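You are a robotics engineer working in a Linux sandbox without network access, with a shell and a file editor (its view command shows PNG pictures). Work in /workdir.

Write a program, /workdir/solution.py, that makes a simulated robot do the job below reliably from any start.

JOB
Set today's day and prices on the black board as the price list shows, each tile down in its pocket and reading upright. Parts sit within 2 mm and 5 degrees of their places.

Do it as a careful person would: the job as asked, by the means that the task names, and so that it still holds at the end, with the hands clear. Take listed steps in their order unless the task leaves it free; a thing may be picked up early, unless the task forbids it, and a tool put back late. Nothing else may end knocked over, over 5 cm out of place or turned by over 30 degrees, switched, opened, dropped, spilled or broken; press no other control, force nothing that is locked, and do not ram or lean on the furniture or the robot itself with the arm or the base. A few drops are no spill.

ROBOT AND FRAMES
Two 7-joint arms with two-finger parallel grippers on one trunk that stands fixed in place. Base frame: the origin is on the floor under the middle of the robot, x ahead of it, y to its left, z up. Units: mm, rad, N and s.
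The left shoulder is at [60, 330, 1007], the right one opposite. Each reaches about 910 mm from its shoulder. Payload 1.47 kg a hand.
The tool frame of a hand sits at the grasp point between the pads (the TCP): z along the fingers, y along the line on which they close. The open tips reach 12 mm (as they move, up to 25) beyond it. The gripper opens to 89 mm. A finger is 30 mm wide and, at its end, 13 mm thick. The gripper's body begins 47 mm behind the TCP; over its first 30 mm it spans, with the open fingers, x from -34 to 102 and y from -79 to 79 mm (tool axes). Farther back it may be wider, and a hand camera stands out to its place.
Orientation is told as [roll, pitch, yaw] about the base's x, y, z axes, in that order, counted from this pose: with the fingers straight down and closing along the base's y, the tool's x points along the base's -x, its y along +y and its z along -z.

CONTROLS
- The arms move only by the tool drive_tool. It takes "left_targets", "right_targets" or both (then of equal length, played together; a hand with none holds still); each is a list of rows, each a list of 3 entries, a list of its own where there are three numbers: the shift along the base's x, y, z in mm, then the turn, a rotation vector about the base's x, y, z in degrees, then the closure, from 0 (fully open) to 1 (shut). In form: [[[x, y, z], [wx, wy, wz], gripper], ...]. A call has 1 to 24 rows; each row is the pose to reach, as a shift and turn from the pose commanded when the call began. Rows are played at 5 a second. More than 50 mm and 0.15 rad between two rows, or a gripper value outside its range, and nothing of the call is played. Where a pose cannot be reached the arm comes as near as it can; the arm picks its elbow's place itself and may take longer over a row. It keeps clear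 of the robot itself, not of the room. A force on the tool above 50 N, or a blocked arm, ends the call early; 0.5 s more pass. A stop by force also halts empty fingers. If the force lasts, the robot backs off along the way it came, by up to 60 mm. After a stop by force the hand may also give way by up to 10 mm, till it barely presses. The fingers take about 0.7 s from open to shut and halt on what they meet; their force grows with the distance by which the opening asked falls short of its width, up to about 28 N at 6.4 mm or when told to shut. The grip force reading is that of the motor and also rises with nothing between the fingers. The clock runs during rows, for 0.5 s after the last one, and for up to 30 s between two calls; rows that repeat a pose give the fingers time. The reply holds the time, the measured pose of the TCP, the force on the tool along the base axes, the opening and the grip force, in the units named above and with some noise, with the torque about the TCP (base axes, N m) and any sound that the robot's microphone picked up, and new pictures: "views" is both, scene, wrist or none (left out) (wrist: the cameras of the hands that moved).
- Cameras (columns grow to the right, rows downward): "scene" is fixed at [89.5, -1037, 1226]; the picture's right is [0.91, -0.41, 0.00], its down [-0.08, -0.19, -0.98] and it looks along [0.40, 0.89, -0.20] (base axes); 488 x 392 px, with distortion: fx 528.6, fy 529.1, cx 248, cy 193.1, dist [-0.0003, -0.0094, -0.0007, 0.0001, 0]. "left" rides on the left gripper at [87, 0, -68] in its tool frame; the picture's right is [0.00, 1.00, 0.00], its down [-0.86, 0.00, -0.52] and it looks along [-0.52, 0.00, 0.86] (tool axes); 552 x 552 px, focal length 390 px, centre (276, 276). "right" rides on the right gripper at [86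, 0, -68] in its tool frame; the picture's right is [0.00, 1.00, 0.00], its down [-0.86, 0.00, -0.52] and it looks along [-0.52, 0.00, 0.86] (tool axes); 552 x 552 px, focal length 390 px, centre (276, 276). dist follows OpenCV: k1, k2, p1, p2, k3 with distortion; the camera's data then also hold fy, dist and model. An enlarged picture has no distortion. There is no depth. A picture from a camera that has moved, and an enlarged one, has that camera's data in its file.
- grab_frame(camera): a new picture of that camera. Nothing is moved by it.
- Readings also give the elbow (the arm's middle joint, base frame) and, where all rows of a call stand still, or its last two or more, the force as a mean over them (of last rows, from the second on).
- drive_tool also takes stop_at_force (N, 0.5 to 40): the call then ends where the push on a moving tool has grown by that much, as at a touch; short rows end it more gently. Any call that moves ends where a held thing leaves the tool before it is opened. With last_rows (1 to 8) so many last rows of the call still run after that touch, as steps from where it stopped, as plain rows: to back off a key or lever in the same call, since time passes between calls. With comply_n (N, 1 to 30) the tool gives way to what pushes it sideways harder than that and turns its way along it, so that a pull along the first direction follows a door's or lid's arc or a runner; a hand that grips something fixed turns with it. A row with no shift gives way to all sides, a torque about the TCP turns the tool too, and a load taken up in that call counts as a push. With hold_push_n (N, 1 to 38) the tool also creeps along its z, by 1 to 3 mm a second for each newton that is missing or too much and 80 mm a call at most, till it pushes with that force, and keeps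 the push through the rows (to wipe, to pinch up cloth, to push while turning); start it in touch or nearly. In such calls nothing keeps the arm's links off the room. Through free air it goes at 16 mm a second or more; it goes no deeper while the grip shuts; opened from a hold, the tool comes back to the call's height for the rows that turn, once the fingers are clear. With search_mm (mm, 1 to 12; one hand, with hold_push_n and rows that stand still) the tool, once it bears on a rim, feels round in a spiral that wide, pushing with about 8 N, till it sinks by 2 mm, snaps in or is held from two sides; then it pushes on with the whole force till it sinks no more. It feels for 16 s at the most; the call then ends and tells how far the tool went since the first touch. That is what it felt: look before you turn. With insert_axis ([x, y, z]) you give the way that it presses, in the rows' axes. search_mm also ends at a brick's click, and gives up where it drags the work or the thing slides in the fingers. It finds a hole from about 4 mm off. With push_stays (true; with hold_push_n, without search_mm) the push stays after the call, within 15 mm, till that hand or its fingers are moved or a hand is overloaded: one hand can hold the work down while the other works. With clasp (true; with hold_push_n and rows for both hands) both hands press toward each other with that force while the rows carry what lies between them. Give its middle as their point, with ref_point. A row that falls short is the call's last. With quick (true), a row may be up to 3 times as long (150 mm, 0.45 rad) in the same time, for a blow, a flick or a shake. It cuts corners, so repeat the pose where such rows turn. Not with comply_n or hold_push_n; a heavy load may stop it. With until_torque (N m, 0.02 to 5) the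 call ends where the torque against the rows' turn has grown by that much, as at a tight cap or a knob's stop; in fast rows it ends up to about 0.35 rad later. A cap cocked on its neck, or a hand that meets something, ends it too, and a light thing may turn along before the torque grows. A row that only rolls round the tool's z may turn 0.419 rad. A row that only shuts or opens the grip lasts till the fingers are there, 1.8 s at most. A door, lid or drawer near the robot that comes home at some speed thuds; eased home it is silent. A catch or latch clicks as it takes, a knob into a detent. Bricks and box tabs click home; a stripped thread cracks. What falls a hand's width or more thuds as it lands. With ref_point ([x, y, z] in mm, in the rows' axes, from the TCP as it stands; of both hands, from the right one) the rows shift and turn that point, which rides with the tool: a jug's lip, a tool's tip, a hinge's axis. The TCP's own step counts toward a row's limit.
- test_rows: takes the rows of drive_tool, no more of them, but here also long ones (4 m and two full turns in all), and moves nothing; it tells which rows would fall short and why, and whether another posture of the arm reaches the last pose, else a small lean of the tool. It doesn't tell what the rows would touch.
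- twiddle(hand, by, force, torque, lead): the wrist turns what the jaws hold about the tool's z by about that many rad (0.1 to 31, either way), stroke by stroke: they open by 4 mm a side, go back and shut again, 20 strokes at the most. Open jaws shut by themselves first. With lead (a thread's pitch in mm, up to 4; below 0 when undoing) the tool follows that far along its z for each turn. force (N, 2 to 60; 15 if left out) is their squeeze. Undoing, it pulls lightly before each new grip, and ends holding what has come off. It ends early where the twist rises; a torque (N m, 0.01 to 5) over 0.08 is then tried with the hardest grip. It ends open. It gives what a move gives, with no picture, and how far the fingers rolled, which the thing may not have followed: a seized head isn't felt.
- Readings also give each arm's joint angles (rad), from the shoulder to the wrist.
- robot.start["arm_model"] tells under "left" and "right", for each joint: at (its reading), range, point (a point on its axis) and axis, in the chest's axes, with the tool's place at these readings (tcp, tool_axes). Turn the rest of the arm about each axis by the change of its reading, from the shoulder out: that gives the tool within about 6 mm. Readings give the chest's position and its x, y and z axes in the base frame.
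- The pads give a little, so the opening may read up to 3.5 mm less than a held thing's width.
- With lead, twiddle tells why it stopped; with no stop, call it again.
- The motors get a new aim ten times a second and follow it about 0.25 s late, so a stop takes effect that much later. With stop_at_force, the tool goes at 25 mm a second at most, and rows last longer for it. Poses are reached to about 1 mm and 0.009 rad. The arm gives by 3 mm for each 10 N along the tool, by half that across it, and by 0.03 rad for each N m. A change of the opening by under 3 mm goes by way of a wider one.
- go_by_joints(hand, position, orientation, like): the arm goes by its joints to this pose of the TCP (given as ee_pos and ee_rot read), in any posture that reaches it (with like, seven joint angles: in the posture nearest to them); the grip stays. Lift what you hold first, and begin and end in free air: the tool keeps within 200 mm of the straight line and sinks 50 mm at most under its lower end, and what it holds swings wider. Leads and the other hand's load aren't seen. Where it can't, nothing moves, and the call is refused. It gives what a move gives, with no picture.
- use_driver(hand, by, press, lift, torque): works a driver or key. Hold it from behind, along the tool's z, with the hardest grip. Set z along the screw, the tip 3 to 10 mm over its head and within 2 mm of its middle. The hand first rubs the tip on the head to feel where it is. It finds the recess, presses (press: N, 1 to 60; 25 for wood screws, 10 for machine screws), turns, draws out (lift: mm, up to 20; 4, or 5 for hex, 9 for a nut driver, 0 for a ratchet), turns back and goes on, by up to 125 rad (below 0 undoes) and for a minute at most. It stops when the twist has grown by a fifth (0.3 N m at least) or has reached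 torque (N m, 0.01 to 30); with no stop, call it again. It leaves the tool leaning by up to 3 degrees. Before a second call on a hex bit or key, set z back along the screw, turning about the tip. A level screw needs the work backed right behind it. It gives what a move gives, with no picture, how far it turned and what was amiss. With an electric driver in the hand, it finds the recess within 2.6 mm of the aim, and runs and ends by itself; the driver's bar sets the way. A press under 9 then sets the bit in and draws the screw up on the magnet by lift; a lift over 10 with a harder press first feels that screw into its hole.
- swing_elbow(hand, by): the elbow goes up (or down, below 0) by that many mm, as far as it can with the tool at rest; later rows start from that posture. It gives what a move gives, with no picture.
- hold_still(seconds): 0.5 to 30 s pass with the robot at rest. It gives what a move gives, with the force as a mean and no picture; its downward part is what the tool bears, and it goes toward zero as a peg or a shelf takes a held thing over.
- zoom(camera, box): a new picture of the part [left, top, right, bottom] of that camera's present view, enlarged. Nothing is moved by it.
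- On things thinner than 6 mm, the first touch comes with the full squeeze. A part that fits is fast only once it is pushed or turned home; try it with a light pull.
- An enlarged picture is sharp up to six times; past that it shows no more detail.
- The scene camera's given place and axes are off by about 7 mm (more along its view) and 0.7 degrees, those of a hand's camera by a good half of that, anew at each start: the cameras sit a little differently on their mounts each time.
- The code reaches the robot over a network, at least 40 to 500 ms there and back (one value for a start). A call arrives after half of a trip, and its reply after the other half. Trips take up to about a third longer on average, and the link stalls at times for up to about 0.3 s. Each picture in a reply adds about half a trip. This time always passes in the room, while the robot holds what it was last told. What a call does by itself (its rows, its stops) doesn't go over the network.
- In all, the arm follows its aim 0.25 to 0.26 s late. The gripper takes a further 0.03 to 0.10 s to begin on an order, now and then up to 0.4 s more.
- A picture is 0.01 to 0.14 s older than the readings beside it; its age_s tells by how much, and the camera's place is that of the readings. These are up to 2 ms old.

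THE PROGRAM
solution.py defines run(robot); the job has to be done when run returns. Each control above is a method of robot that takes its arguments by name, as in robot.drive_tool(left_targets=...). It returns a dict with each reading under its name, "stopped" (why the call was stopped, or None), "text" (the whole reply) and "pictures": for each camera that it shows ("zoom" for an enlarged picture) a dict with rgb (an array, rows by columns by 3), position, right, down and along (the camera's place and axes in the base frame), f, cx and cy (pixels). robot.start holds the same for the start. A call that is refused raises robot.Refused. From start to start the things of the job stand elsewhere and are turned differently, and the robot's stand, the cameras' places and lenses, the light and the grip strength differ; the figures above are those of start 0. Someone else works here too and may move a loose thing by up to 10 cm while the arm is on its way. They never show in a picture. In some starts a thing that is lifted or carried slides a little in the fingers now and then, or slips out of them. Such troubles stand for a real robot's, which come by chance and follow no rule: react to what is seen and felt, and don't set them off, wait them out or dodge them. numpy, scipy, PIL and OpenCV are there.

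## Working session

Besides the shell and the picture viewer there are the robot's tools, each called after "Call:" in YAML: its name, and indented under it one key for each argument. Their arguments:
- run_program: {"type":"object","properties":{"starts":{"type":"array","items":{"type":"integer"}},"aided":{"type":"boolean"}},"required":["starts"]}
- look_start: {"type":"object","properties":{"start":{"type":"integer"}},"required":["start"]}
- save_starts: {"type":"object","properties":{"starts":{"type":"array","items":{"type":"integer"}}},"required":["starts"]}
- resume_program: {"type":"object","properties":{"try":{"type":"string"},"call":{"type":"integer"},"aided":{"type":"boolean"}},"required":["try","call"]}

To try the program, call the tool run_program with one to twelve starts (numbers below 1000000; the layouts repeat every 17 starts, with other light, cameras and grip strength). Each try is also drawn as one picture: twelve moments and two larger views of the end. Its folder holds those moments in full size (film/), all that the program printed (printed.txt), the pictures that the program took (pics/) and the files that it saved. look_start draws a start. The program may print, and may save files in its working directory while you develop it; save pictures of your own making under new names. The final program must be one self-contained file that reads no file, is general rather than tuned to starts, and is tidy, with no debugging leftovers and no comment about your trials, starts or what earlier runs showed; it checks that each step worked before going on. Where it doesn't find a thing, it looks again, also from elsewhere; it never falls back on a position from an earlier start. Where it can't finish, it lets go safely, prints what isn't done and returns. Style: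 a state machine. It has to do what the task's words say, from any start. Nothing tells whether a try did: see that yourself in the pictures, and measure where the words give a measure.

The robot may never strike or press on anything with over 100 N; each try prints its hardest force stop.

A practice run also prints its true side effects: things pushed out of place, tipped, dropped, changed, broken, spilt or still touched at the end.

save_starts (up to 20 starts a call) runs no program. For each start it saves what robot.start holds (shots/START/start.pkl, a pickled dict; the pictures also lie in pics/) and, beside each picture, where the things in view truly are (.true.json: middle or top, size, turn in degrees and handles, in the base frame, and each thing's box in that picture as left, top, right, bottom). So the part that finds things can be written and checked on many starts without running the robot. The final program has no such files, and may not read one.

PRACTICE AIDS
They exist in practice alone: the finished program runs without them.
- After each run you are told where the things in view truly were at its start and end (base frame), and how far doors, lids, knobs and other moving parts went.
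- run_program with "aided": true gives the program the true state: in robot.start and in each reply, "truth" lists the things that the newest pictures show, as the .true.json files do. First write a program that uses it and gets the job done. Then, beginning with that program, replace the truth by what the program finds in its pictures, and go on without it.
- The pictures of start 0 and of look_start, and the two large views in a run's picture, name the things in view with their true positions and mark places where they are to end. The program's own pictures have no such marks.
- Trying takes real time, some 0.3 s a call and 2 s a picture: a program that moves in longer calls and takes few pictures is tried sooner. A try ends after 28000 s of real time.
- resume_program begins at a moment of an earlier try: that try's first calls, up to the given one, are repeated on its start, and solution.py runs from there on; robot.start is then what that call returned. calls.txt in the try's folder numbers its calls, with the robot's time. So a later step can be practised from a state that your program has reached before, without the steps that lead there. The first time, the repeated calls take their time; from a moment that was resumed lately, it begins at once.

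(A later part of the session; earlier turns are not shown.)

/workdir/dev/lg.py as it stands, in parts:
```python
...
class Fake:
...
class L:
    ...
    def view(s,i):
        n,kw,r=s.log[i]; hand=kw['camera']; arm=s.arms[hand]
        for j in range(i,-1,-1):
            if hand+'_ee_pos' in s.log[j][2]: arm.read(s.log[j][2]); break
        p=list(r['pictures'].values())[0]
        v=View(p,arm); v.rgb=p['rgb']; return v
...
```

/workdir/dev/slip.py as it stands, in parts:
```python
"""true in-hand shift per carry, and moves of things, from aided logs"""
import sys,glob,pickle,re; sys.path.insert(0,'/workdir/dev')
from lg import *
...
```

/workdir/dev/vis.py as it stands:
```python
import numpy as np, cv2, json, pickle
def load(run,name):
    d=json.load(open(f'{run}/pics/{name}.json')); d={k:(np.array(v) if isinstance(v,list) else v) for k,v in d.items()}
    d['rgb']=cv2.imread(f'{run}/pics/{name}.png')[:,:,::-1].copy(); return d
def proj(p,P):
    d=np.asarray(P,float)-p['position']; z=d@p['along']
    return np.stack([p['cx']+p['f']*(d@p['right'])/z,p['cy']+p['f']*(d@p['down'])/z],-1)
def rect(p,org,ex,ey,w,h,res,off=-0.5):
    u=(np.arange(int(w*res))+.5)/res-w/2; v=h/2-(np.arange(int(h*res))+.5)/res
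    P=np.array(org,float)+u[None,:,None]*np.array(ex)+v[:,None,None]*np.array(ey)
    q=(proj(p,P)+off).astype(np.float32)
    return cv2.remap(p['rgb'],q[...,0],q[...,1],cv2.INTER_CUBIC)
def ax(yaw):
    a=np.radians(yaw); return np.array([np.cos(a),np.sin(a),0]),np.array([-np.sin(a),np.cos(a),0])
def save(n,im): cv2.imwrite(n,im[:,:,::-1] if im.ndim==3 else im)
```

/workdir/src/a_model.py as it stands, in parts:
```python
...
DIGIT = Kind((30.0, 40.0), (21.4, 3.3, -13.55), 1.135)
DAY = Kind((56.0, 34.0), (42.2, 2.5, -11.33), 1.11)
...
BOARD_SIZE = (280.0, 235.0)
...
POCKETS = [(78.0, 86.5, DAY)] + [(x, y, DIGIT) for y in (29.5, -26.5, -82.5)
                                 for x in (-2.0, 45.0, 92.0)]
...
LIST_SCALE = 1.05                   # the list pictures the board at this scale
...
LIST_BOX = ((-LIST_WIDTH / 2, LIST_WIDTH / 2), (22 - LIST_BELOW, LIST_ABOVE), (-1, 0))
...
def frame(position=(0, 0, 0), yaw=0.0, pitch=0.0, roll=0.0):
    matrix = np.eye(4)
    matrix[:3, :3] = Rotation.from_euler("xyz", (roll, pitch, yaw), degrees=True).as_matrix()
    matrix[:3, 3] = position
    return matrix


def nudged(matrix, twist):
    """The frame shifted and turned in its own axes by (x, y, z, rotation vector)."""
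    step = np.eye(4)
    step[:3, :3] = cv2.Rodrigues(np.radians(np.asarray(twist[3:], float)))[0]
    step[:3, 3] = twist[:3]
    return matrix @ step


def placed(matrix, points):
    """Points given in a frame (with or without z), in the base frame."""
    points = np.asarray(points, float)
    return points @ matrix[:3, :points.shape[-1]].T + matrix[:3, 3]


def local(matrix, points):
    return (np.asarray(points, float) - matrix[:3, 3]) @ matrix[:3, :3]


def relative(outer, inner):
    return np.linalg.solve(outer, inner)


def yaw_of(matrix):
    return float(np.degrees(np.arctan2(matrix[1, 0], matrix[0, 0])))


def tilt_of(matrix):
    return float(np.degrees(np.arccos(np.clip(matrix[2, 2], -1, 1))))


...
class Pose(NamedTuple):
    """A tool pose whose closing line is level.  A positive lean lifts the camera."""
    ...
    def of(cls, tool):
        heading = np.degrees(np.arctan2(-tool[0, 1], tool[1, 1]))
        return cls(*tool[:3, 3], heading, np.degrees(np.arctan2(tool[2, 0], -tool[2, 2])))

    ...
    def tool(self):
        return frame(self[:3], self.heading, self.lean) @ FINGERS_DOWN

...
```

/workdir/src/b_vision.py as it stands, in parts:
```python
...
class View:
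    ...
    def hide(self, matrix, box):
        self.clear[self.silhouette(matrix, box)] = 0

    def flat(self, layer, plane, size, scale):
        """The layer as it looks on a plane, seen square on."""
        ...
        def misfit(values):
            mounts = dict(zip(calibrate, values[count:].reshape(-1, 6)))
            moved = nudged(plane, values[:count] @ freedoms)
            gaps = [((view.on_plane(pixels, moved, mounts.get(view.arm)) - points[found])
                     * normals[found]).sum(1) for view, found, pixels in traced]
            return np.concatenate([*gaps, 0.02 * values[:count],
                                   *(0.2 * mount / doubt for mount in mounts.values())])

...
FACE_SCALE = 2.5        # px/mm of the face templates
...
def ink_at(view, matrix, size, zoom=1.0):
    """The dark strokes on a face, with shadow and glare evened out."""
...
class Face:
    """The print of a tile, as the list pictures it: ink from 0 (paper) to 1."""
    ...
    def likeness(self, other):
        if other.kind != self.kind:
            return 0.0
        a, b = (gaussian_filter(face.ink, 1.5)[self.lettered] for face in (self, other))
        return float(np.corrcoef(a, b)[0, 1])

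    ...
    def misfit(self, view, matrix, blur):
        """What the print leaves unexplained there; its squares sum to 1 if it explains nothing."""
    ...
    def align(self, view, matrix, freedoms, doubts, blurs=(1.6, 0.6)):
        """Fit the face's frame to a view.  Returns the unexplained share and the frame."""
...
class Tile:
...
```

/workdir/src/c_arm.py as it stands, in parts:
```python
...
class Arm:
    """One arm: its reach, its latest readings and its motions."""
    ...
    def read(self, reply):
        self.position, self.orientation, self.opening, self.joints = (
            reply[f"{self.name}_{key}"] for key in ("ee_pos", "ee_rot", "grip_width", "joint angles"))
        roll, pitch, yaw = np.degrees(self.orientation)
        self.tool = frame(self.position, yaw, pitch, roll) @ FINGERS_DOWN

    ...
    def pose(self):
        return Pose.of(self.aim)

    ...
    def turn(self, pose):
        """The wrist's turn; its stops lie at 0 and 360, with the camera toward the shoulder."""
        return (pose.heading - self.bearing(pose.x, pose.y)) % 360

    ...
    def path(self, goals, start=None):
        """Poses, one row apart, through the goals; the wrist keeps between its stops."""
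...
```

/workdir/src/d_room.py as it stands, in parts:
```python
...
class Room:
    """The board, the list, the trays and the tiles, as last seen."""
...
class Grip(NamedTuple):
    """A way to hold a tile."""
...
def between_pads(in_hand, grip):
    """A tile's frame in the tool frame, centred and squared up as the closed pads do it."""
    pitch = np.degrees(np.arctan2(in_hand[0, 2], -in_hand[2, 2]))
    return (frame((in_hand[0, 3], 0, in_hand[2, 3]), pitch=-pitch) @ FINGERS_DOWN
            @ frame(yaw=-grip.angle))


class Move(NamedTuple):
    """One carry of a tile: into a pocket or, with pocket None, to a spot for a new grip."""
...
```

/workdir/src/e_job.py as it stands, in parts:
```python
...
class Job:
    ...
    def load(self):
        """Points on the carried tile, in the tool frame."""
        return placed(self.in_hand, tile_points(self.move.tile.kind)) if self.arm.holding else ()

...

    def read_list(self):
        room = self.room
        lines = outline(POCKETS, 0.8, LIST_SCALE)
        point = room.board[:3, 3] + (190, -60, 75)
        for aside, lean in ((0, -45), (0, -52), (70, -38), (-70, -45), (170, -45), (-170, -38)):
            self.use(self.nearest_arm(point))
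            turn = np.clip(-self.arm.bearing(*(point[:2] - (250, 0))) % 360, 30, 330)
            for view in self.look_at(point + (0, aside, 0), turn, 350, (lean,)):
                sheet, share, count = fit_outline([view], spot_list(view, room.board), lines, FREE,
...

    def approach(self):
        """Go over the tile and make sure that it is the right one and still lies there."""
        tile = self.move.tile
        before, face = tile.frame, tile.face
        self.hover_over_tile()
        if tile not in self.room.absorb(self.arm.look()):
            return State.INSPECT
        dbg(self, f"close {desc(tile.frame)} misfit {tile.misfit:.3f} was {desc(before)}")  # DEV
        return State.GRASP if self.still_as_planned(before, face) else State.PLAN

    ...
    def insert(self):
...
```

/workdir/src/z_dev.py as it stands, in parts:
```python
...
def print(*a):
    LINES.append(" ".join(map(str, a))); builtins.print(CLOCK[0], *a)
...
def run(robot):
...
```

```bash
cd /workdir; cat >> dev/lg.py <<'EOF'
class S(L):
    """a run with the job's captured states"""
    def __init__(s,run):
        s.dir=run if run.startswith('/') else glob.glob(f'/workdir/runs/{run}*')[0]
        s.states=pickle.load(open(s.dir+'/states.pkl','rb')); last=s.states[max(s.states)]
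        super().__init__(s.dir,last['mounts']); s.name=s.dir.split('/')[-1]
        z=max(i for i in s.states if s.log[i][0]=='zoom'); v=s.view(z); sheet=last['sheet']; s.wanted=[]
        for x,y,k in POCKETS:
            f=Face(v,sheet@frame((LIST_SCALE*x,LIST_SCALE*y,0)),k)
            s.wanted.append(next((w for w in s.wanted if w.likeness(f)>0.96),f))
    def tile(s,t): return Tile(t['frame'],DAY if t['day'] else DIGIT,None if t['face'] is None else s.wanted[t['face']],t['misfit'],t['grain'])
    def room(s,i):
        st=s.states[i]; r=Room(); r.board,r.sheet,r.trays,r.wanted=st['board'],st['sheet'],list(st['trays']),s.wanted
        r.tiles=[s.tile(t) for t in st['tiles']]; return r
    def move(s,i):
        m=s.states[i]['move']; t=s.tile(m['tile']); return Move(t,Grip(s.arms[m['grip'][0]],t.kind,*m['grip'][1:]),m['goal'],m['pocket'])
    def truth(s,i): return s.log[i][2].get('truth',[])
def allruns(*pre): return [d for d in sorted(sum((glob.glob(f'/workdir/runs/{a}*') for a in pre),[])) if glob.glob(d+'/states.pkl')]
EOF
cat > /tmp/ih.py <<'EOF'
import sys; sys.path.insert(0,'/workdir/dev')
from lg import *
ims=[]
for d in allruns('009','01'):
    s=S(d)
    for i,st in s.states.items():
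        if 'carry' in st['stack']:
            m=s.move(i)
            if m.grip.angle%90 or m.tile.face is None: continue
            v=s.view(i); t=min(s.truth(i),key=lambda x:np.linalg.norm(np.array(x['centre'])-v.tool[:3,3]))
            ih=st['in_hand']; R=ih[:3,:3]
            fr=np.array([[*R[0],0,0,0],[*R[2],0,0,0],[0,0,0,*R[1]],[*R[1],0,0,0]])
            mis,M=m.tile.face.align(v,v.tool@ih,fr,(8,8,15,1),(2.5,1.4,.6))
            if mis>0.1:
                a=v.flat(v.rgb,M,(64,48),2.5); ink=ink_at(v,M,m.tile.face.size); b=np.zeros_like(a); h,w=ink.shape
                b[60-h//2:60-h//2+h,80-w//2:80-w//2+w]=np.clip(ink*255,0,255)[...,None]
                im=np.vstack([a,b]); cv2.putText(im,f"{s.name[9:]}:{i} a{m.grip.angle} l{m.grip.lean} {mis:.2f}",(0,130),0,.4,(255,255,0),1); ims.append(im)
print(len(ims)); ims=ims[:40]
while len(ims)%10: ims.append(ims[0]*0)
save('/tmp/a.png',np.vstack([np.hstack(ims[k:k+10]) for k in range(0,len(ims),10)]))
EOF
python3 /tmp/ih.py
```

```text
45
```

View /tmp/a.png

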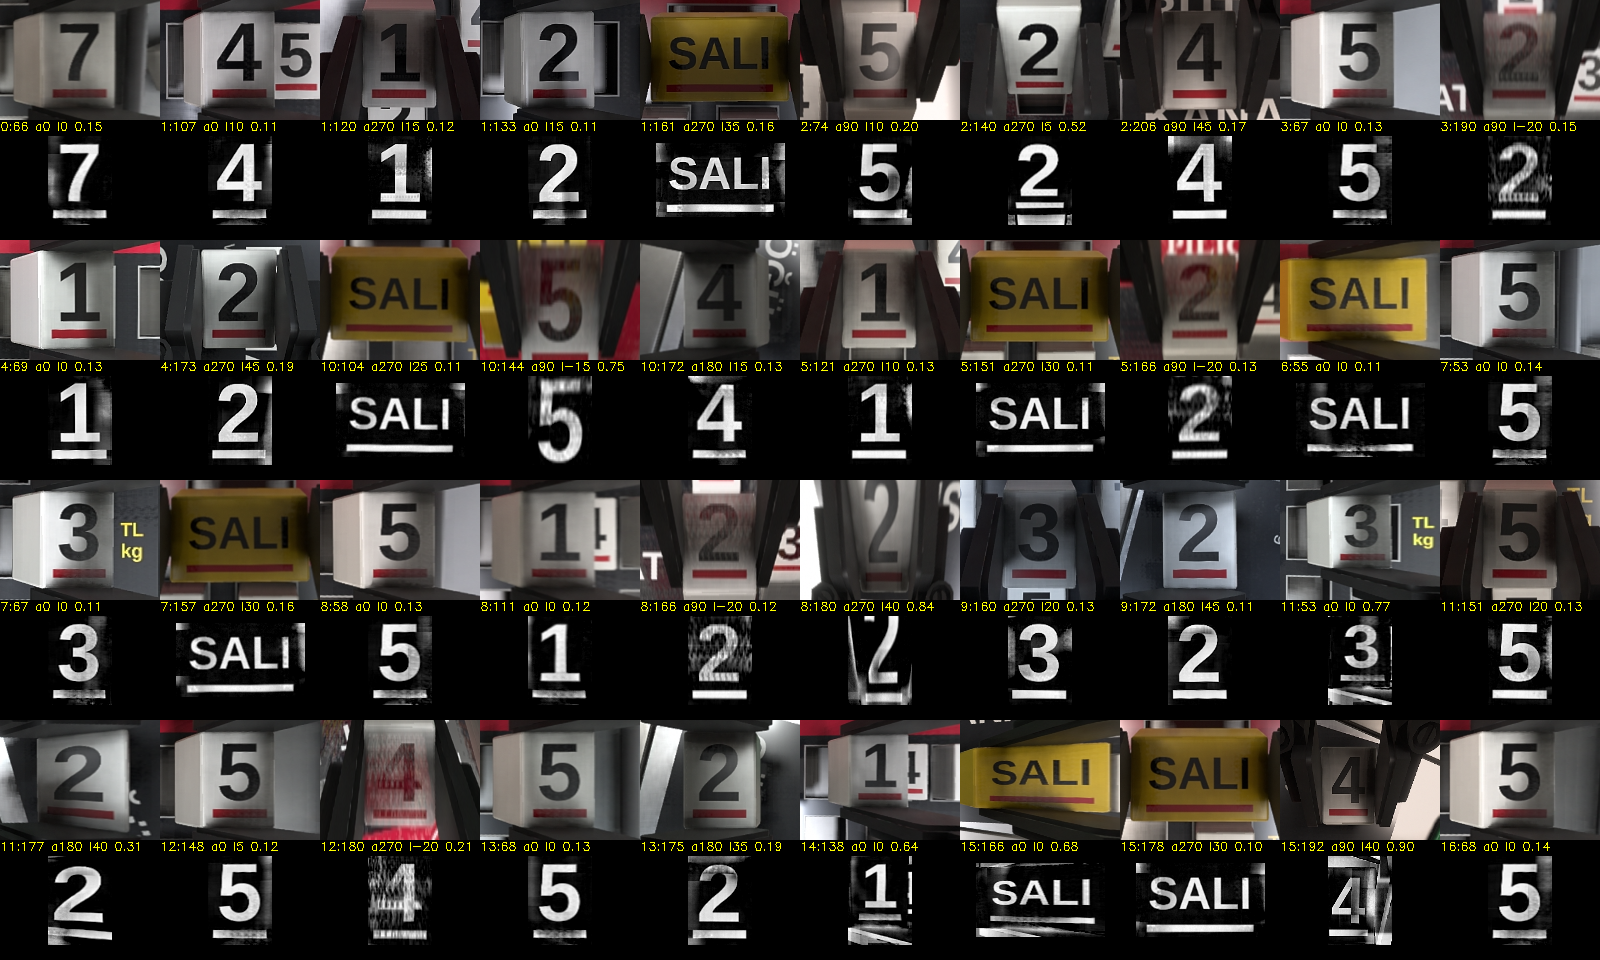

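```bash
cd /workdir; cat > /tmp/mk.py <<'EOF'
import sys; sys.path.insert(0,'/workdir/dev')
from lg import *
def cases():
    out=[]
    for d in allruns('009','01'):
        s=S(d); seen=set()
        for i,st in s.states.items():
            if 'carry' in st['stack']:
                m=s.move(i)
                if m.grip.angle%90 or m.tile.face is None: continue
                key=tuple(m.tile.frame[:2,3].round())
                if key in seen: continue
                seen.add(key)
                v=s.view(i); t=min(s.truth(i),key=lambda x:np.linalg.norm(np.array(x['centre'])-v.tool[:3,3]))
                out.append((s,i,v,m,st['in_hand'],t))
    return out
EOF
cat > /tmp/ih2.py <<'EOF'
exec(open('/tmp/mk.py').read())
C=cases(); print(len(C))
def centre(M): return placed(M,(0,0,-9))
def report(name,f):
    E=[];Ms=[]
    for s,i,v,m,ih,t in C:
        mis,M=f(v,m,ih); dz=s.states[i]['board'][2,3]-859
        e=centre(M)-np.array(t['centre'])-(0,0,dz); h=np.radians(Pose.of(v.tool).heading)
        E.append([e[0]*np.cos(h)+e[1]*np.sin(h),-e[0]*np.sin(h)+e[1]*np.cos(h),e[2],tilt_of(M)-t['tilt']]); Ms.append(mis)
    E=np.array(E); Ms=np.array(Ms)
    print(f"{name:22s} mean",E.mean(0),"rms",np.sqrt((E**2).mean(0)),"max",abs(E).max(0),"mis",np.percentile(Ms,(50,90,100)))
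    return E
def FR(ih):
    R=ih[:3,:3]; return np.array([[*R[0],0,0,0],[*R[2],0,0,0],[*R[1],0,0,0],[0,0,0,*R[1]]])
def staged(doubts,pitch):
    def f(v,m,ih):
        fr=FR(ih); face=m.tile.face
        mis,M=face.align(v,v.tool@ih,fr[1:3],(8,1),(2.5,1.4))
        if pitch: mis,M=face.align(v,M,fr,(*doubts,1,pitch),(1.0,0.6))
        else: mis,M=face.align(v,M,fr[:3],(*doubts,1),(1.0,0.6))
        return mis,v.tool@between_pads(relative(v.tool,M),m.grip)
    return f
if __name__=='__main__':
    E0=report('prior',lambda v,m,ih:(0,v.tool@ih))
    report('z only',lambda v,m,ih:m.tile.face.align(v,v.tool@ih,FR(ih)[1:3],(8,1),(2.5,1.4,.6)))
    report('x only',lambda v,m,ih:m.tile.face.align(v,v.tool@ih,FR(ih)[[0,2]],(8,1),(2.5,1.4,.6)))
    for d in((8,8),(1,8),(.5,8),(.25,8)):
        for p in(0,1,4): report(f'staged {d} {p}',staged(d,p))
EOF
python3 /tmp/ih2.py
```

```text
184
prior                  mean [ 0.19 -0.    0.22 -0.01] rms [0.9  0.37 1.   0.53] max [2.39 0.9  6.   2.76] mis [0. 0. 0.]
z only                 mean [ 0.16 -0.03  0.03 -0.01] rms [0.88 0.92 1.14 0.53] max [3.47 6.51 3.91 2.76] mis [0.06 0.13 0.84]
x only                 mean [ 0.04 -0.01  0.26 -0.01] rms [1.22 0.93 1.15 0.53] max [6.83 6.71 6.56 2.76] mis [0.06 0.16 0.99]
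staged (8, 8) 0        mean [-0.19 -0.    0.49 -0.01] rms [0.92 0.37 1.18 0.53] max [ 3.81  0.9  11.26  2.76] mis [0.05 0.13 0.85]
staged (8, 8) 1        mean [-0.21 -0.    0.5   0.24] rms [0.88 0.37 1.16 0.57] max [ 2.45  0.9  11.27  2.87] mis [0.05 0.13 0.85]
staged (8, 8) 4        mean [-0.21 -0.    0.5   0.49] rms [0.93 0.37 1.16 0.88] max [ 2.86  0.9  11.09  4.49] mis [0.05 0.13 0.84]
staged (1, 8) 0        mean [-0.15 -0.    0.41 -0.01] rms [0.85 0.37 0.84 0.53] max [3.71 0.9  4.37 2.76] mis [0.05 0.13 0.84]
staged (1, 8) 1        mean [-0.16 -0.    0.4   0.23] rms [0.75 0.37 0.8  0.56] max [2.52 0.9  4.36 2.72] mis [0.05 0.13 0.84]
staged (1, 8) 4        mean [-0.14 -0.    0.4   0.46] rms [0.77 0.37 0.81 0.92] max [2.66 0.9  4.33 6.18] mis [0.05 0.13 0.83]
staged (0.5, 8) 0      mean [-0.09 -0.    0.32 -0.01] rms [0.77 0.37 0.79 0.53] max [3.42 0.9  3.72 2.76] mis [0.05 0.13 0.82]
staged (0.5, 8) 1      mean [-0.05 -0.    0.28  0.28] rms [0.71 0.37 0.81 0.59] max [2.67 0.9  3.72 2.53] mis [0.05 0.13 0.82]
staged (0.5, 8) 4      mean [-0.03 -0.    0.28  0.52] rms [0.74 0.37 0.83 1.04] max [2.74 0.9  3.69 8.33] mis [0.05 0.13 0.84]
staged (0.25, 8) 0     mean [ 0.01 -0.    0.2  -0.01] rms [0.73 0.37 0.86 0.53] max [2.61 0.9  3.53 2.76] mis [0.05 0.13 0.82]
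staged (0.25, 8) 1     mean [ 0.08 -0.    0.13  0.38] rms [0.8  0.37 0.96 0.67] max [3.26 0.9  3.61 2.36] mis [0.05 0.13 0.82]
staged (0.25, 8) 4     mean [ 0.11 -0.    0.13  0.66] rms [0.84 0.37 0.98 1.24] max [ 3.3   0.9   3.63 10.73] mis [0.05 0.13 0.85]
```

```bash
cd /workdir; cat > /tmp/ih3.py <<'EOF'
exec(open('/tmp/ih2.py').read().replace("__name__=='__main__'","0"))
import lg
def ink_rim(rim):
    def ink_at(view, matrix, size, zoom=1.0):
        flat = view.flat(view.green, matrix, (size + 2 * rim / FACE_SCALE) * zoom, FACE_SCALE / zoom)
        pad=cv2.copyMakeBorder(flat,20,20,20,20,cv2.BORDER_REPLICATE)
        paper = cv2.morphologyEx(pad, cv2.MORPH_CLOSE, np.ones((21, 21), np.uint8))[20:-20,20:-20]
        ink = ((paper - flat) / (paper + 0.1 * paper.max() + 1))
        if rim: ink=ink[rim:-rim, rim:-rim]
        contrast = cv2.blur(cv2.dilate(ink, np.ones((25, 25), np.uint8)), (13, 13))
        return ink / (np.maximum(contrast, 0.3 * contrast.max()) + 1e-3)
    return ink_at
def multi(doubts,pitch,blurs=(1.6,)):
    def f(v,m,ih):
        fr=FR(ih); face=m.tile.face
        G=[v.tool@nudged(ih,np.array(s)@fr[:2]) for s in((0,0),(0,3),(0,6),(0,9),(4,0),(8,0),(-6,0),(0,-3))]
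        M=min(G,key=lambda g:np.square(face.misfit(v,g,1.6)).sum())
        mis,M=face.align(v,M,fr[1:3],(8,1),blurs)
        mis,M=face.align(v,M,fr,(*doubts,1,pitch),(0.6,))
        return mis,v.tool@between_pads(relative(v.tool,M),m.grip)
    return f
report('old multi',multi((.5,8),1))
for rim in (0,2,4):
    lg.ink_at=ink_rim(rim)
    print('rim',rim)
    for d in((8,8),(1,8),(.5,8)):
        E=report(f'staged {d}',staged(d,1))
        E=report(f'multi {d}',multi(d,1))
    print([(C[k][0].name,C[k][1],E[k].round(1).tolist()) for k in np.flatnonzero(abs(E[:,:3]).max(1)>2)])
EOF
python3 /tmp/ih3.py
```

```text
184
old multi              mean [-0.07 -0.    0.29  0.26] rms [0.74 0.37 0.84 0.59] max [2.67 0.9  3.07 2.53] mis [0.05 0.13 0.63]
rim 0
staged (8, 8)          mean [-0.3  -0.    0.54  0.28] rms [0.9  0.37 0.82 0.59] max [2.49 0.9  2.32 2.3 ] mis [0.03 0.08 0.21]
multi (8, 8)           mean [-0.3  -0.    0.54  0.28] rms [0.9  0.37 0.82 0.59] max [2.5  0.9  2.31 2.31] mis [0.03 0.08 0.21]
staged (1, 8)          mean [-0.24 -0.    0.47  0.27] rms [0.79 0.37 0.76 0.58] max [2.47 0.9  2.15 2.29] mis [0.03 0.08 0.21]
multi (1, 8)           mean [-0.24 -0.    0.48  0.26] rms [0.79 0.37 0.77 0.58] max [2.48 0.9  2.14 2.29] mis [0.03 0.08 0.21]
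staged (0.5, 8)        mean [-0.12 -0.    0.36  0.3 ] rms [0.72 0.37 0.77 0.6 ] max [2.65 0.9  2.87 2.35] mis [0.03 0.08 0.2 ]
multi (0.5, 8)         mean [-0.14 -0.    0.38  0.28] rms [0.74 0.37 0.79 0.61] max [2.65 0.9  2.87 2.35] mis [0.03 0.08 0.21]
[('010_start3', 190, [-2.3, -0.3, 1.5, 0.9]), ('011_start10', 144, [2.2, -0.3, -2.9, -0.5]), ('011_start7', 171, [2.7, 0.5, -1.2, -0.1]), ('012_start15', 192, [-0.0, -0.3, 2.6, -1.4]), ('012_start16', 178, [0.2, -0.4, 2.1, 0.3])]
rim 2
staged (8, 8)          mean [-0.26 -0.    0.55  0.28] rms [0.88 0.37 1.1  0.6 ] max [ 2.46  0.9  10.09  2.29] mis [0.03 0.09 0.78]
multi (8, 8)           mean [-0.26 -0.    0.5   0.28] rms [0.88 0.37 0.81 0.59] max [2.47 0.9  2.31 2.3 ] mis [0.03 0.09 0.21]
staged (1, 8)          mean [-0.2  -0.    0.46  0.27] rms [0.77 0.37 0.82 0.59] max [2.5  0.9  4.36 2.29] mis [0.03 0.1  0.77]
multi (1, 8)           mean [-0.21 -0.    0.45  0.26] rms [0.77 0.37 0.77 0.59] max [2.5  0.9  2.14 2.29] mis [0.03 0.1  0.23]
staged (0.5, 8)        mean [-0.09 -0.    0.33  0.31] rms [0.71 0.37 0.81 0.61] max [2.66 0.9  3.75 2.35] mis [0.03 0.1  0.77]
multi (0.5, 8)         mean [-0.11 -0.    0.35  0.29] rms [0.74 0.37 0.81 0.61] max [2.66 0.9  2.89 2.35] mis [0.03 0.1  0.31]
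[('010_start3', 190, [-2.3, -0.3, 1.5, 0.9]), ('011_start10', 144, [2.2, -0.3, -2.9, -0.5]), ('011_start7', 171, [2.7, 0.5, -1.2, -0.1]), ('012_start15', 192, [-0.0, -0.3, 2.8, -1.5]), ('012_start16', 178, [0.2, -0.4, 2.1, 0.3])]
rim 4
staged (8, 8)          mean [-0.24 -0.    0.54  0.27] rms [0.87 0.37 1.15 0.58] max [ 2.48  0.9  11.2   2.31] mis [0.03 0.11 0.79]
multi (8, 8)           mean [-0.24 -0.    0.48  0.27] rms [0.87 0.37 0.8  0.57] max [2.47 0.9  2.31 2.31] mis [0.03 0.11 0.37]
staged (1, 8)          mean [-0.18 -0.    0.44  0.26] rms [0.75 0.37 0.81 0.57] max [2.51 0.9  4.3  2.15] mis [0.03 0.11 0.79]
multi (1, 8)           mean [-0.19 -0.    0.44  0.26] rms [0.76 0.37 0.78 0.57] max [2.51 0.9  2.38 2.15] mis [0.03 0.11 0.44]
staged (0.5, 8)        mean [-0.07 -0.    0.31  0.3 ] rms [0.71 0.37 0.81 0.59] max [2.66 0.9  3.69 1.92] mis [0.03 0.11 0.79]
multi (0.5, 8)         mean [-0.09 -0.    0.34  0.28] rms [0.73 0.37 0.82 0.59] max [2.66 0.9  2.95 2.07] mis [0.03 0.11 0.51]
[('010_start3', 190, [-2.3, -0.3, 1.5, 0.9]), ('011_start10', 144, [2.2, -0.3, -2.9, -0.5]), ('011_start7', 118, [-1.9, 0.4, 2.1, 1.4]), ('011_start7', 171, [2.7, 0.5, -1.2, -0.1]), ('012_start15', 192, [-0.1, -0.3, 2.9, -1.6]), ('012_start16', 178, [0.2, -0.4, 2.1, 0.3])]
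```

```bash
cd /workdir; cat > /tmp/bs.py <<'EOF'
import sys,warnings; sys.path.insert(0,'/workdir/dev')
from lg import *
warnings.simplefilter('ignore')
SC=2.0
def ortho(s):
    board=s.states[min(i for i,st in s.states.items() if 'survey' in st['stack'])]['board']
    views=[s.view(i) for i,st in s.states.items() if 'calibrate' in st['stack']]
    fl=[np.where(v.flat(v.clear,board,BOARD_SIZE,SC)>.99,v.flat(v.green,board,BOARD_SIZE,SC),np.nan) for v in views]
    return board,np.nan_to_num(np.nanmedian(fl,0)),np.isfinite(fl).sum(0)
if __name__=='__main__':
    ims=[]
    for r in('009','010_start2','011_start9'):
        s=S(r); b,o,n=ortho(s); ims.append(np.vstack([o,n*25]))
    save('/tmp/a.png',np.hstack(ims).clip(0,255).astype(np.uint8))
EOF
python3 /tmp/bs.py
```

```text
(no output)
```

View /tmp/a.png

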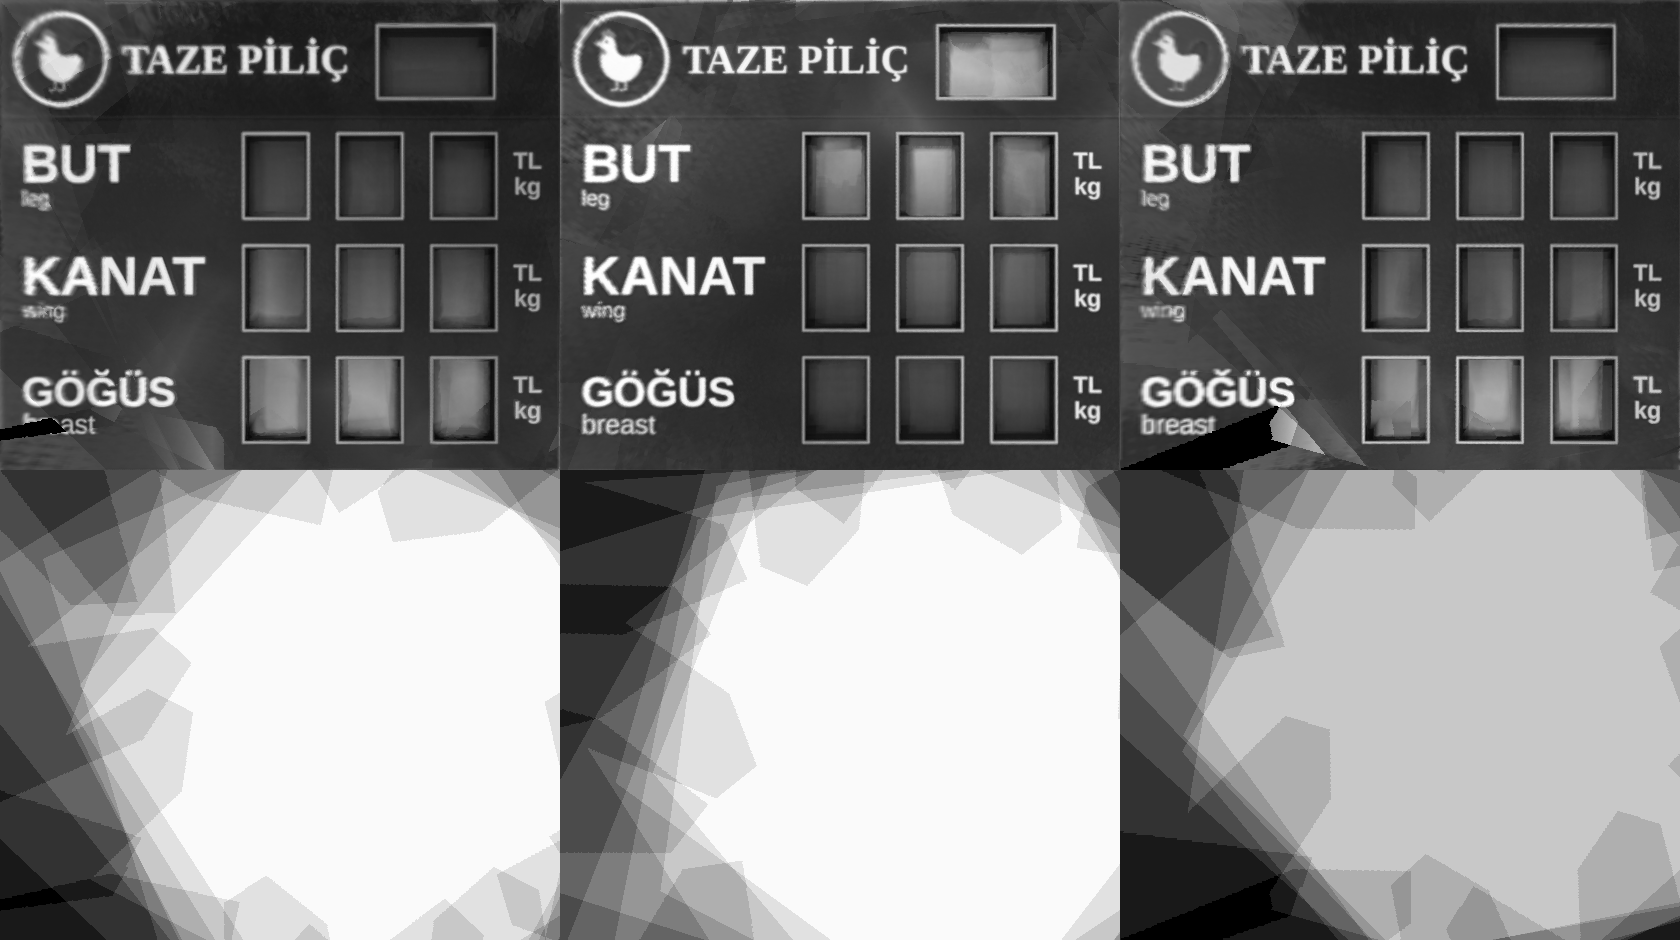

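```bash
cd /workdir; cat > /tmp/bs2.py <<'EOF'
exec(open('/tmp/bs.py').read().replace("__name__=='__main__'","0"))
sift=cv2.SIFT_create()
def marks(flat,size,mask=None):
    k,d=sift.detectAndCompute(flat.clip(0,255).astype(np.uint8),mask)
    p=np.array([q.pt for q in k]).reshape(-1,2)
    return (p+.5-np.array(flat.shape[::-1])/2)*(1,-1)/SC,d
def locate(v,board,ref):
    size=np.add(BOARD_SIZE,260)
    mask=(v.flat(v.clear,board,size,SC)>.99).astype(np.uint8)
    p,d=marks(v.flat(v.green,board,size,SC),size,mask)
    if len(p)<2: return 0,None,0
    m=[a for a,b in cv2.BFMatcher().knnMatch(d,ref[1],k=2) if a.distance<.8*b.distance]
    if len(m)<4: return 0,None,0
    A=ref[0][[a.trainIdx for a in m]]; B=p[[a.queryIdx for a in m]]
    M,inl=cv2.estimateAffinePartial2D(A,B,ransacReprojThreshold=1.0)
    if M is None: return 0,None,0
    inl=inl.ravel()>0; A,B=A[inl],B[inl]
    n=len(np.unique(A.round(),axis=0))
    a,b=(A-A.mean(0))@(1,1j),(B-B.mean(0))@(1,1j)
    yaw=np.degrees(np.angle((b*a.conj()).sum()))
    return n,frame((*B.mean(0),0),yaw)@frame((*-A.mean(0),0)),(np.sqrt((abs(a)**2).mean()),np.hypot(M[0,0],M[0,1]),np.linalg.norm(B.mean(0)-A.mean(0)))
rows=[]
for d in allruns('009','01'):
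    s=S(d); b,o,_=ortho(s); ref=marks(o,BOARD_SIZE); t0=time.time();k=0
    for i,st in s.states.items():
        if st['stack'][1] in('carry','release','look_at','approach') and 'calibrate' not in st['stack'] and 'read_list' not in st['stack']:
            v=s.view(i); v.hide(st['sheet'],LIST_BOX); n,M,sp=locate(v,b,ref);k+=1
            what=[x for x in st['stack'] if x in('carry','release','approach','survey','verify','inspect')]
            pk=st['move'] and st['move']['pocket']
            e=np.zeros(2) if M is None else placed(M,POCKETS[pk or 0][:2])[:2]-POCKETS[pk or 0][:2]
            rows.append((s.name,i,what[0] if what else '?',pk,n,*e,0 if M is None else yaw_of(M),*(sp or (0,0,0))))
    print(s.name,len(ref[0]),(time.time()-t0)/k,flush=True)
pickle.dump(rows,open('/tmp/rows.pkl','wb'))
EOF
python3 /tmp/bs2.py | tail -3; python3 - <<'EOF'
import pickle,numpy as np
np.set_printoptions(suppress=True,precision=2,linewidth=200)
R=pickle.load(open('/tmp/rows.pkl','rb'))
for w in('carry','release','approach','survey','verify'):
    X=np.array([r[4:] for r in R if r[2]==w])
    print(w,len(X),'n pct',np.percentile(X[:,0],(5,25,50,75)))
    for lo,hi in((2,5),(5,8),(8,12),(12,25),(25,1000)):
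        Y=X[(X[:,0]>=lo)&(X[:,0]<hi)]
        if len(Y): print('   ',lo,hi,len(Y),'err',np.percentile(np.hypot(Y[:,1],Y[:,2]),(50,90,100)),'yaw',np.percentile(abs(Y[:,3]),(50,90,100)),'centroid',np.percentile(Y[:,6],(50,90,100)),'spread',np.percentile(Y[:,4],(0,50)))
print([r for r in R if r[4]>=6 and r[10]>3])
EOF
```

```text
012_start14 711 0.4547208126853494
012_start15 982 0.47770178595254587
012_start16 826 0.4246006906032562
carry 193 n pct [ 2.6  9.  23.  43. ]
    2 5 15 err [ 71.26 202.38 241.36] yaw [ 49.85 144.01 155.93] centroid [ 94.77 184.74 310.68] spread [ 9.3  64.84]
    5 8 26 err [  1.75  84.01 112.78] yaw [ 0.25  2.31 16.64] centroid [  0.74  84.18 112.71] spread [ 3.84 29.84]
    8 12 17 err [ 0.64 56.33 57.73] yaw [0.14 0.47 0.49] centroid [ 0.55 56.46 57.88] spread [ 7.47 23.21]
    12 25 42 err [ 0.44  1.96 56.23] yaw [0.06 0.35 0.49] centroid [ 0.44  1.69 56.24] spread [10.83 74.3 ]
    25 1000 93 err [0.43 1.21 2.14] yaw [0.05 0.27 0.47] centroid [0.38 1.15 1.74] spread [24.65 64.58]
release 188 n pct [ 7.   15.   36.   52.25]
    2 5 3 err [50.29 55.04 56.22] yaw [ 0.11 28.95 36.16] centroid [56.29 91.14 99.85] spread [29.32 80.33]
    5 8 9 err [ 0.56 56.34 56.35] yaw [0.12 0.5  0.66] centroid [ 0.55 56.06 56.29] spread [ 7.39 49.2 ]
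    8 12 24 err [ 0.47 55.71 57.73] yaw [0.04 0.34 0.49] centroid [ 0.48 55.88 57.89] spread [ 7.29 42.57]
    12 25 41 err [0.41 0.85 1.87] yaw [0.07 0.31 0.51] centroid [0.44 0.76 1.66] spread [11.49 71.04]
    25 1000 111 err [0.38 1.27 2.26] yaw [0.05 0.23 0.46] centroid [0.39 1.   1.81] spread [16.91 73.92]
approach 194 n pct [0. 0. 0. 3.]
    2 5 36 err [198.86 370.74 503.38] yaw [ 72.5  140.05 168.77] centroid [208.99 317.03 351.17] spread [ 3.17 77.4 ]
    5 8 4 err [3.2  5.86 6.84] yaw [0.84 1.87 2.26] centroid [0.61 1.45 1.75] spread [5.18 7.79]
    8 12 7 err [  1.27 112.36 112.53] yaw [0.13 0.31 0.42] centroid [  1.3  112.26 112.6 ] spread [ 7.31 10.82]
    12 25 14 err [ 0.86  3.   56.76] yaw [0.1  0.27 0.86] centroid [ 0.9   1.77 56.78] spread [ 7.65 29.72]
    25 1000 19 err [0.59 1.93 2.5 ] yaw [0.1  0.23 0.38] centroid [0.5  1.3  1.67] spread [30.91 59.77]
survey 102 n pct [ 2.   2.   9.5 23. ]
    2 5 31 err [209.34 380.95 451.62] yaw [ 79.11 170.   177.5 ] centroid [177.72 324.83 374.28] spread [ 3.89 45.02]
    5 8 10 err [  1.29  14.29 111.11] yaw [0.14 0.47 0.9 ] centroid [  1.33  13.27 111.8 ] spread [ 8.06 26.  ]
    8 12 12 err [ 1.21  1.68 56.32] yaw [0.05 0.2  0.64] centroid [ 1.    1.63 56.29] spread [12.25 62.45]
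    12 25 19 err [ 1.18 55.21 56.69] yaw [0.06 0.18 0.41] centroid [ 0.86 55.33 56.67] spread [17.99 34.29]
    25 1000 25 err [0.91 2.05 2.51] yaw [0.08 0.2  0.27] centroid [0.72 2.04 2.24] spread [27.5  51.03]
verify 25 n pct [ 54.  74.  84. 102.]
    25 1000 25 err [0.29 0.84 1.49] yaw [0.02 0.17 0.28] centroid [0.24 0.52 0.98] spread [61.98 78.68]
[('009_start0', 70, 'release', 6, 9, np.float64(0.018360499988204992), np.float64(-55.42081595744108), -0.2015821451340549, np.float64(28.71611948651425), np.float64(0.9992197609258971), np.float64(55.53342594977553)), ('009_start0', 158, 'release', 9, 10, np.float64(0.42015816590496513), np.float64(-55.567721700713435), 0.04387137366856108, np.float64(9.033835766622722), np.float64(1.003639636090542), np.float64(55.545342300369185)), ('010_start1', 48, 'survey', None, 13, np.float64(0.9599172424627795), np.float64(54.92663008059486), 0.13844042842283896, np.float64(23.636864923119486), np.float64(0.9963751147071092), np.float64(55.053633481818466)), ('010_start1', 56, 'carry', 3, 10, np.float64(0.07764630841953135), np.float64(-56.557193522823646), -0.25141682283173994, np.float64(14.343760952688848), np.float64(0.9998968477492325), np.float64(56.68740081430547)), ('010_start1', 70, 'carry', 5, 8, np.float64(-0.2139821268664619), np.float64(-56.17805752340185), -0.09502127569041995, np.float64(7.474660781114042), np.float64(1.000594290168131), np.float64(56.3042848766392)), ('010_start1', 74, 'release', 5, 9, np.float64(-0.4654627674630518), np.float64(-55.51730544153176), -0.4927462177233977, np.float64(7.290701507656572), np.float64(1.0018921566490309), np.float64(56.17878819139977)), ('010_start1', 82, 'carry', 9, 15, np.float64(-0.8648914072899174), np.float64(-56.2273782607748), -0.008083787888046812, np.float64(23.786366923635647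), np.float64(0.9986051786988586), np.float64(56.23817197294448)), ('010_start2', 29, 'survey', None, 6, np.float64(-2.3576776289628896), np.float64(111.08122873817814), 0.89562075384416, np.float64(8.060279658863905), np.float64(1.010788904986792), np.float64(111.79922164556787)), ('010_start3', 112, 'release', 9, 7, np.float64(-0.03519601381672999), np.float64(-56.346554951240506), 0.11709035077806351, np.float64(19.785163649512867), np.float64(0.9986077132826535), np.float64(56.292768166154474)), ('010_start3', 147, 'carry', 6, 11, np.float64(0.08888439423196814), np.float64(-55.90506051557679), -0.03966827183375405, np.float64(17.47151447729405), np.float64(0.9997463169883485), np.float64(55.92616572093638)), ('010_start4', 41, 'survey', None, 10, np.float64(0.15967045336672925), np.float64(-56.3220173370886), 0.03688063282697928, np.float64(30.155882499334574), np.float64(0.9963455499178326), np.float64(56.293720830511226)), ('010_start4', 46, 'survey', None, 15, np.float64(-0.9079862612096719), np.float64(-56.681347791741665), 0.02279905788315123, np.float64(30.484952699876267), np.float64(1.0015174143023131), np.float64(56.66935334393225)), ('011_start10', 82, 'release', 6, 11, np.float64(-0.10588014564366688), np.float64(55.87876185932906), 0.2323006719556436, np.float64(44.421206689347095), np.float64(1.0001774965891335), np.float64(55.937765658238)), ('011_start10', 112, 'approach', 9, 10, np.float64(-1.0008029259428497), np.float64(-112.52901538241622), -0.12415923799117191, np.float64(7.694276162789892), np.float64(0.9972142220044179), np.float64(112.59721894395446)), ('011_start10', 117, 'carry', 9, 6, np.float64(-0.39438636063673016), np.float64(55.77467309636816), 0.22021065358766867, np.float64(6.8339548747272465), np.float64(0.9959086571370277), np.float64(55.88740984391264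)), ('011_start8', 89, 'release', 9, 7, np.float64(-0.4053045174341463), np.float64(55.51080026729725), 0.13730804260517335, np.float64(24.84892089886378), np.float64(0.9959384026817952), np.float64(55.591317962905414)), ('011_start9', 36, 'survey', None, 12, np.float64(0.2748312906239505), np.float64(-56.3341359099828), -0.15405389985368254, np.float64(28.479339727642845), np.float64(0.9999389050486085), np.float64(56.452999360403275)), ('012_start12', 54, 'carry', 6, 7, np.float64(-0.03850687341676462), np.float64(-55.606092753447), -0.8285366417353582, np.float64(4.736366283928916), np.float64(1.006215113920707), np.float64(56.060816090551114)), ('012_start12', 68, 'carry', 8, 7, np.float64(4.914936934141487), np.float64(53.34466502754756), 2.7800153295413845, np.float64(78.62920059013135), np.float64(0.9353339225588381), np.float64(55.17574756803616)), ('012_start12', 115, 'approach', 5, 9, np.float64(0.21385696274597876), np.float64(-112.24260697203198), 0.14968861579248877, np.float64(7.667780718828864), np.float64(1.0021788929974063), np.float64(112.04063487572384)), ('012_start12', 117, 'inspect', 5, 15, np.float64(-0.04155530895240389), np.float64(-55.93321178567531), 0.13076672567049719, np.float64(31.67711952473493), np.float64(0.9988843364674479), np.float64(55.75495634491396)), ('012_start13', 86, 'release', 6, 8, np.float64(-0.1695171467391816), np.float64(55.77576137229954), -0.08134268845345313, np.float64(22.95245330050981), np.float64(0.9962747975836252), np.float64(55.73274672573529)), ('012_start13', 94, 'carry', 8, 6, np.float64(-0.7489819017686301), np.float64(-112.17335933065789), -0.38502912559587915, np.float64(8.944951194112964), np.float64(1.0101950440651986), np.float64(112.70783062184836)), ('012_start14', 69, 'carry', 5, 7, np.float64(-5.538324683716617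), np.float64(-50.84588042188908), -3.7242133968110878, np.float64(35.66498250776763), np.float64(1.1122733313104038), np.float64(55.45294212517459)), ('012_start14', 123, 'carry', 9, 8, np.float64(-0.45061295733948725), np.float64(-57.73289722692084), -0.4584761997471079, np.float64(37.50344840748919), np.float64(0.9999142227604412), np.float64(57.88226977648629)), ('012_start14', 127, 'release', 9, 8, np.float64(-0.3773617693001512), np.float64(-57.72596561023951), -0.4749650421164059, np.float64(33.292494182239885), np.float64(1.0003727862473129), np.float64(57.88653903487465)), ('012_start16', 62, 'approach', 3, 12, np.float64(-0.5355665822121409), np.float64(56.758532782694445), 0.05509007276859301, np.float64(31.16896090705991), np.float64(0.9993074240465771), np.float64(56.78398917925579)), ('012_start16', 117, 'approach', 5, 9, np.float64(0.4103336930546604), np.float64(-58.001906872504634), -0.42285802501569936, np.float64(7.314382323664558), np.float64(0.9943361764907502), np.float64(58.567779579526935)), ('012_start16', 155, 'release', 6, 6, np.float64(0.49052662814668224), np.float64(54.00994777311333), -0.46323858272196394, np.float64(22.39502804821832), np.float64(0.9970045700289468), np.float64(53.76848316287262))]
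```

```bash
cd /workdir; cat > /tmp/bend.py <<'EOF'
import sys,glob,pickle; sys.path.insert(0,'/workdir/dev')
from lg import *
def bend(self,pose,upper,fore,dev):
    heading, lean = np.radians(pose[3:])
    along = np.array([-np.sin(lean) * np.cos(heading), -np.sin(lean) * np.sin(heading), -np.cos(lean)])
    flange = np.array(pose[:3]) - self.hand_length * along - self.shoulder
    across = flange - (flange @ along) * along
    wrist = flange - self.wrist_offset * across / np.linalg.norm(across)
    reach = np.linalg.norm(wrist)
    slope = np.arcsin(wrist[2]/reach) - np.arccos(np.clip((fore**2+reach**2-upper**2)/(2*fore*reach),-1,1)) - dev
    x,y,z = local(frame(yaw=np.degrees(np.arctan2(wrist[1],wrist[0])),pitch=-np.degrees(slope)),along)
    return np.degrees(np.arctan2(-z,x)),np.degrees(np.arcsin(y))
R=[]
for d in allruns('009','01'):
    log=pickle.load(open(d+'/log.pkl','rb')); arms={n:Arm(Fake(log),n) for n in('left','right')}
    m=log[0][2]['arm_model']['left']; P=np.array(m['point']); up,fo=np.linalg.norm(np.diff(P[[0,3,4]],axis=0),axis=1)
    dev=np.arccos(abs((P[4]-P[3])@np.array(m['axis'][4]))/fo)
    for i,(n,kw,r) in enumerate(log):
        if n=='drive_tool':
            h='left' if 'left_targets' in kw else 'right'; a=arms[h]; a.read(r); p=Pose.of(a.tool)
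            R.append((*bend(a,p,up,fo,dev),*np.degrees(a.joints)[[2,4,5]],p.lean,a.turn(p)))
print(up,fo,np.degrees(dev))
R=np.array(R); est=np.degrees(np.arccos(np.cos(np.radians(R[:,0]))*np.cos(np.radians(R[:,1]))))
ok=R[:,4]>0
for lo,hi in((0,10),(10,20),(20,30),(30,45),(45,70),(70,180)):
    k=ok&(est>=lo)&(est<hi); print(lo,hi,k.sum(),'q6-est',np.percentile(R[k,4]-est[k],(0,10,50,90,100)))
_,u=np.unique((R/4).round(),axis=0,return_index=True)
Q=R[u]; print(Q[(Q[:,0]<22)&(abs(Q[:,6]-180)>2)].round())
EOF
python3 /tmp/bend.py
```

```text
297.70216660279783 351.1469920133163 12.756092121448507
0 10 42 q6-est [-6.73 -1.3   0.16  2.1   6.56]
10 20 18 q6-est [-3.76 -0.46 -0.12  0.99  1.18]
20 30 40 q6-est [-17.76  -9.4   -0.1    1.7    3.23]
30 45 175 q6-est [-12.33  -3.04   0.07   4.16  11.68]
45 70 1321 q6-est [-14.11  -0.35   0.21   2.66  16.23]
70 180 612 q6-est [-7.7  -0.3   0.4   3.77 18.39]
[[ -66.   25.  -22. -139.   54.   77.  202.]
 [ -66.   25.  -22. -139.   54.   76.  201.]
 [ -60.   26.  -22. -136.   50.   77.  202.]
 [ -16.  -12.   31.   -1.  -14.   55.  167.]
 [ -16.  -12.   31.   -1.  -14.   55.  167.]
 [ -11.  -12.   30.    1.  -10.   55.  167.]
 [  -5.  -25.    9.  103.  -36.   44.  151.]
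 [  -3.  -26.   10.  106.  -37.   45.  151.]
 [  -5.  -21.   41.   16.   -1.   50.  156.]
 [  -2.   -6.   32.  120.  -36.   45.  173.]
 [  -4.    5.    2.   48.    0.   45.  185.]
 [  -4.    5.    3.   52.    0.   45.  186.]
 [  -0.  -22.   41.   16.    4.   50.  156.]
 [   1.  -22.   41.   17.    5.   50.  156.]
 [  -2.   -6.   32.  120.  -36.   45.  173.]
 [  -0.    5.   -5.   46.    4.   45.  185.]
 [  -1.   18.  -31.  -73.   15.   40.  202.]
 [   3.  -29.  -20.  136.  -35.   45.  146.]
 [   4.  -26.   14.  115.  -40.   44.  151.]
 [   5.   -6.    4.   23.    7.   40.  172.]
 [   3.   -6.   38.  121.  -43.   45.  173.]
 [   4.   -6.   37.  123.  -44.   45.  173.]
 [   2.    5.   -7.   43.    7.   45.  185.]
 [   5.   21.   -3.   62.   19.   40.  205.]
 [   8.    4.  -14.   -5.    8.   30.  187.]
 [   8.    4.  -14.   -4.    8.   30.  187.]
 [   7.    4.   -2.  -15.    8.   40.  185.]
 [   9.   20.   29.   12.   13.   50.  203.]
 [   6.   20.   30.   11.   10.   50.  203.]
 [  14.  -18.   -2.  -43.   21.   40.  157.]
 [  10.   -7.    2.   21.   12.   40.  172.]
 [  11.   -6.   -0.   21.   13.   40.  172.]
 [  13.   -4.    5.  -24.   14.   40.  174.]
 [  14.    5.  -23.   14.   14.   30.  189.]
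 [  14.    4.  -15.   -6.   14.   30.  187.]
 [  13.    4.    0.  -14.   14.   40.  185.]
 [  13.   13.    2.  -39.   18.   30.  202.]
 [  13.   13.    2.  -38.   18.   30.  202.]
 [  11.   20.   28.   12.   15.   50.  203.]
 [  17.  -18.   -0.  -40.   25.   40.  157.]
 [  17.  -11.  -23.    8.   18.   35.  164.]
 [  18.  -12.   -4.  -25.   21.   45.  165.]
 [  17.   -4.    7.  -22.   19.   40.  174.]
 [  17.    4.  -15.   -6.   17.   30.  187.]
 [  17.   13.    3.  -34.   21.   30.  202.]
 [  18.  -34.  -49.    4.   26.   50.  142.]
 [  19.  -19.    4.  -45.   28.   40.  155.]
 [  18.   -4.    8.  -23.   20.   40.  174.]
 [  21.    5.  -27.   10.   21.   30.  189.]
 [  19.    5.  -25.   11.   19.   30.  189.]
 [  20.   10.  -11.   39.   25.   45.  192.]
 [  21.   13.    4.  -29.   25.   30.  202.]
 [  20.   19.   23.    9.   23.   45.  203.]]
```

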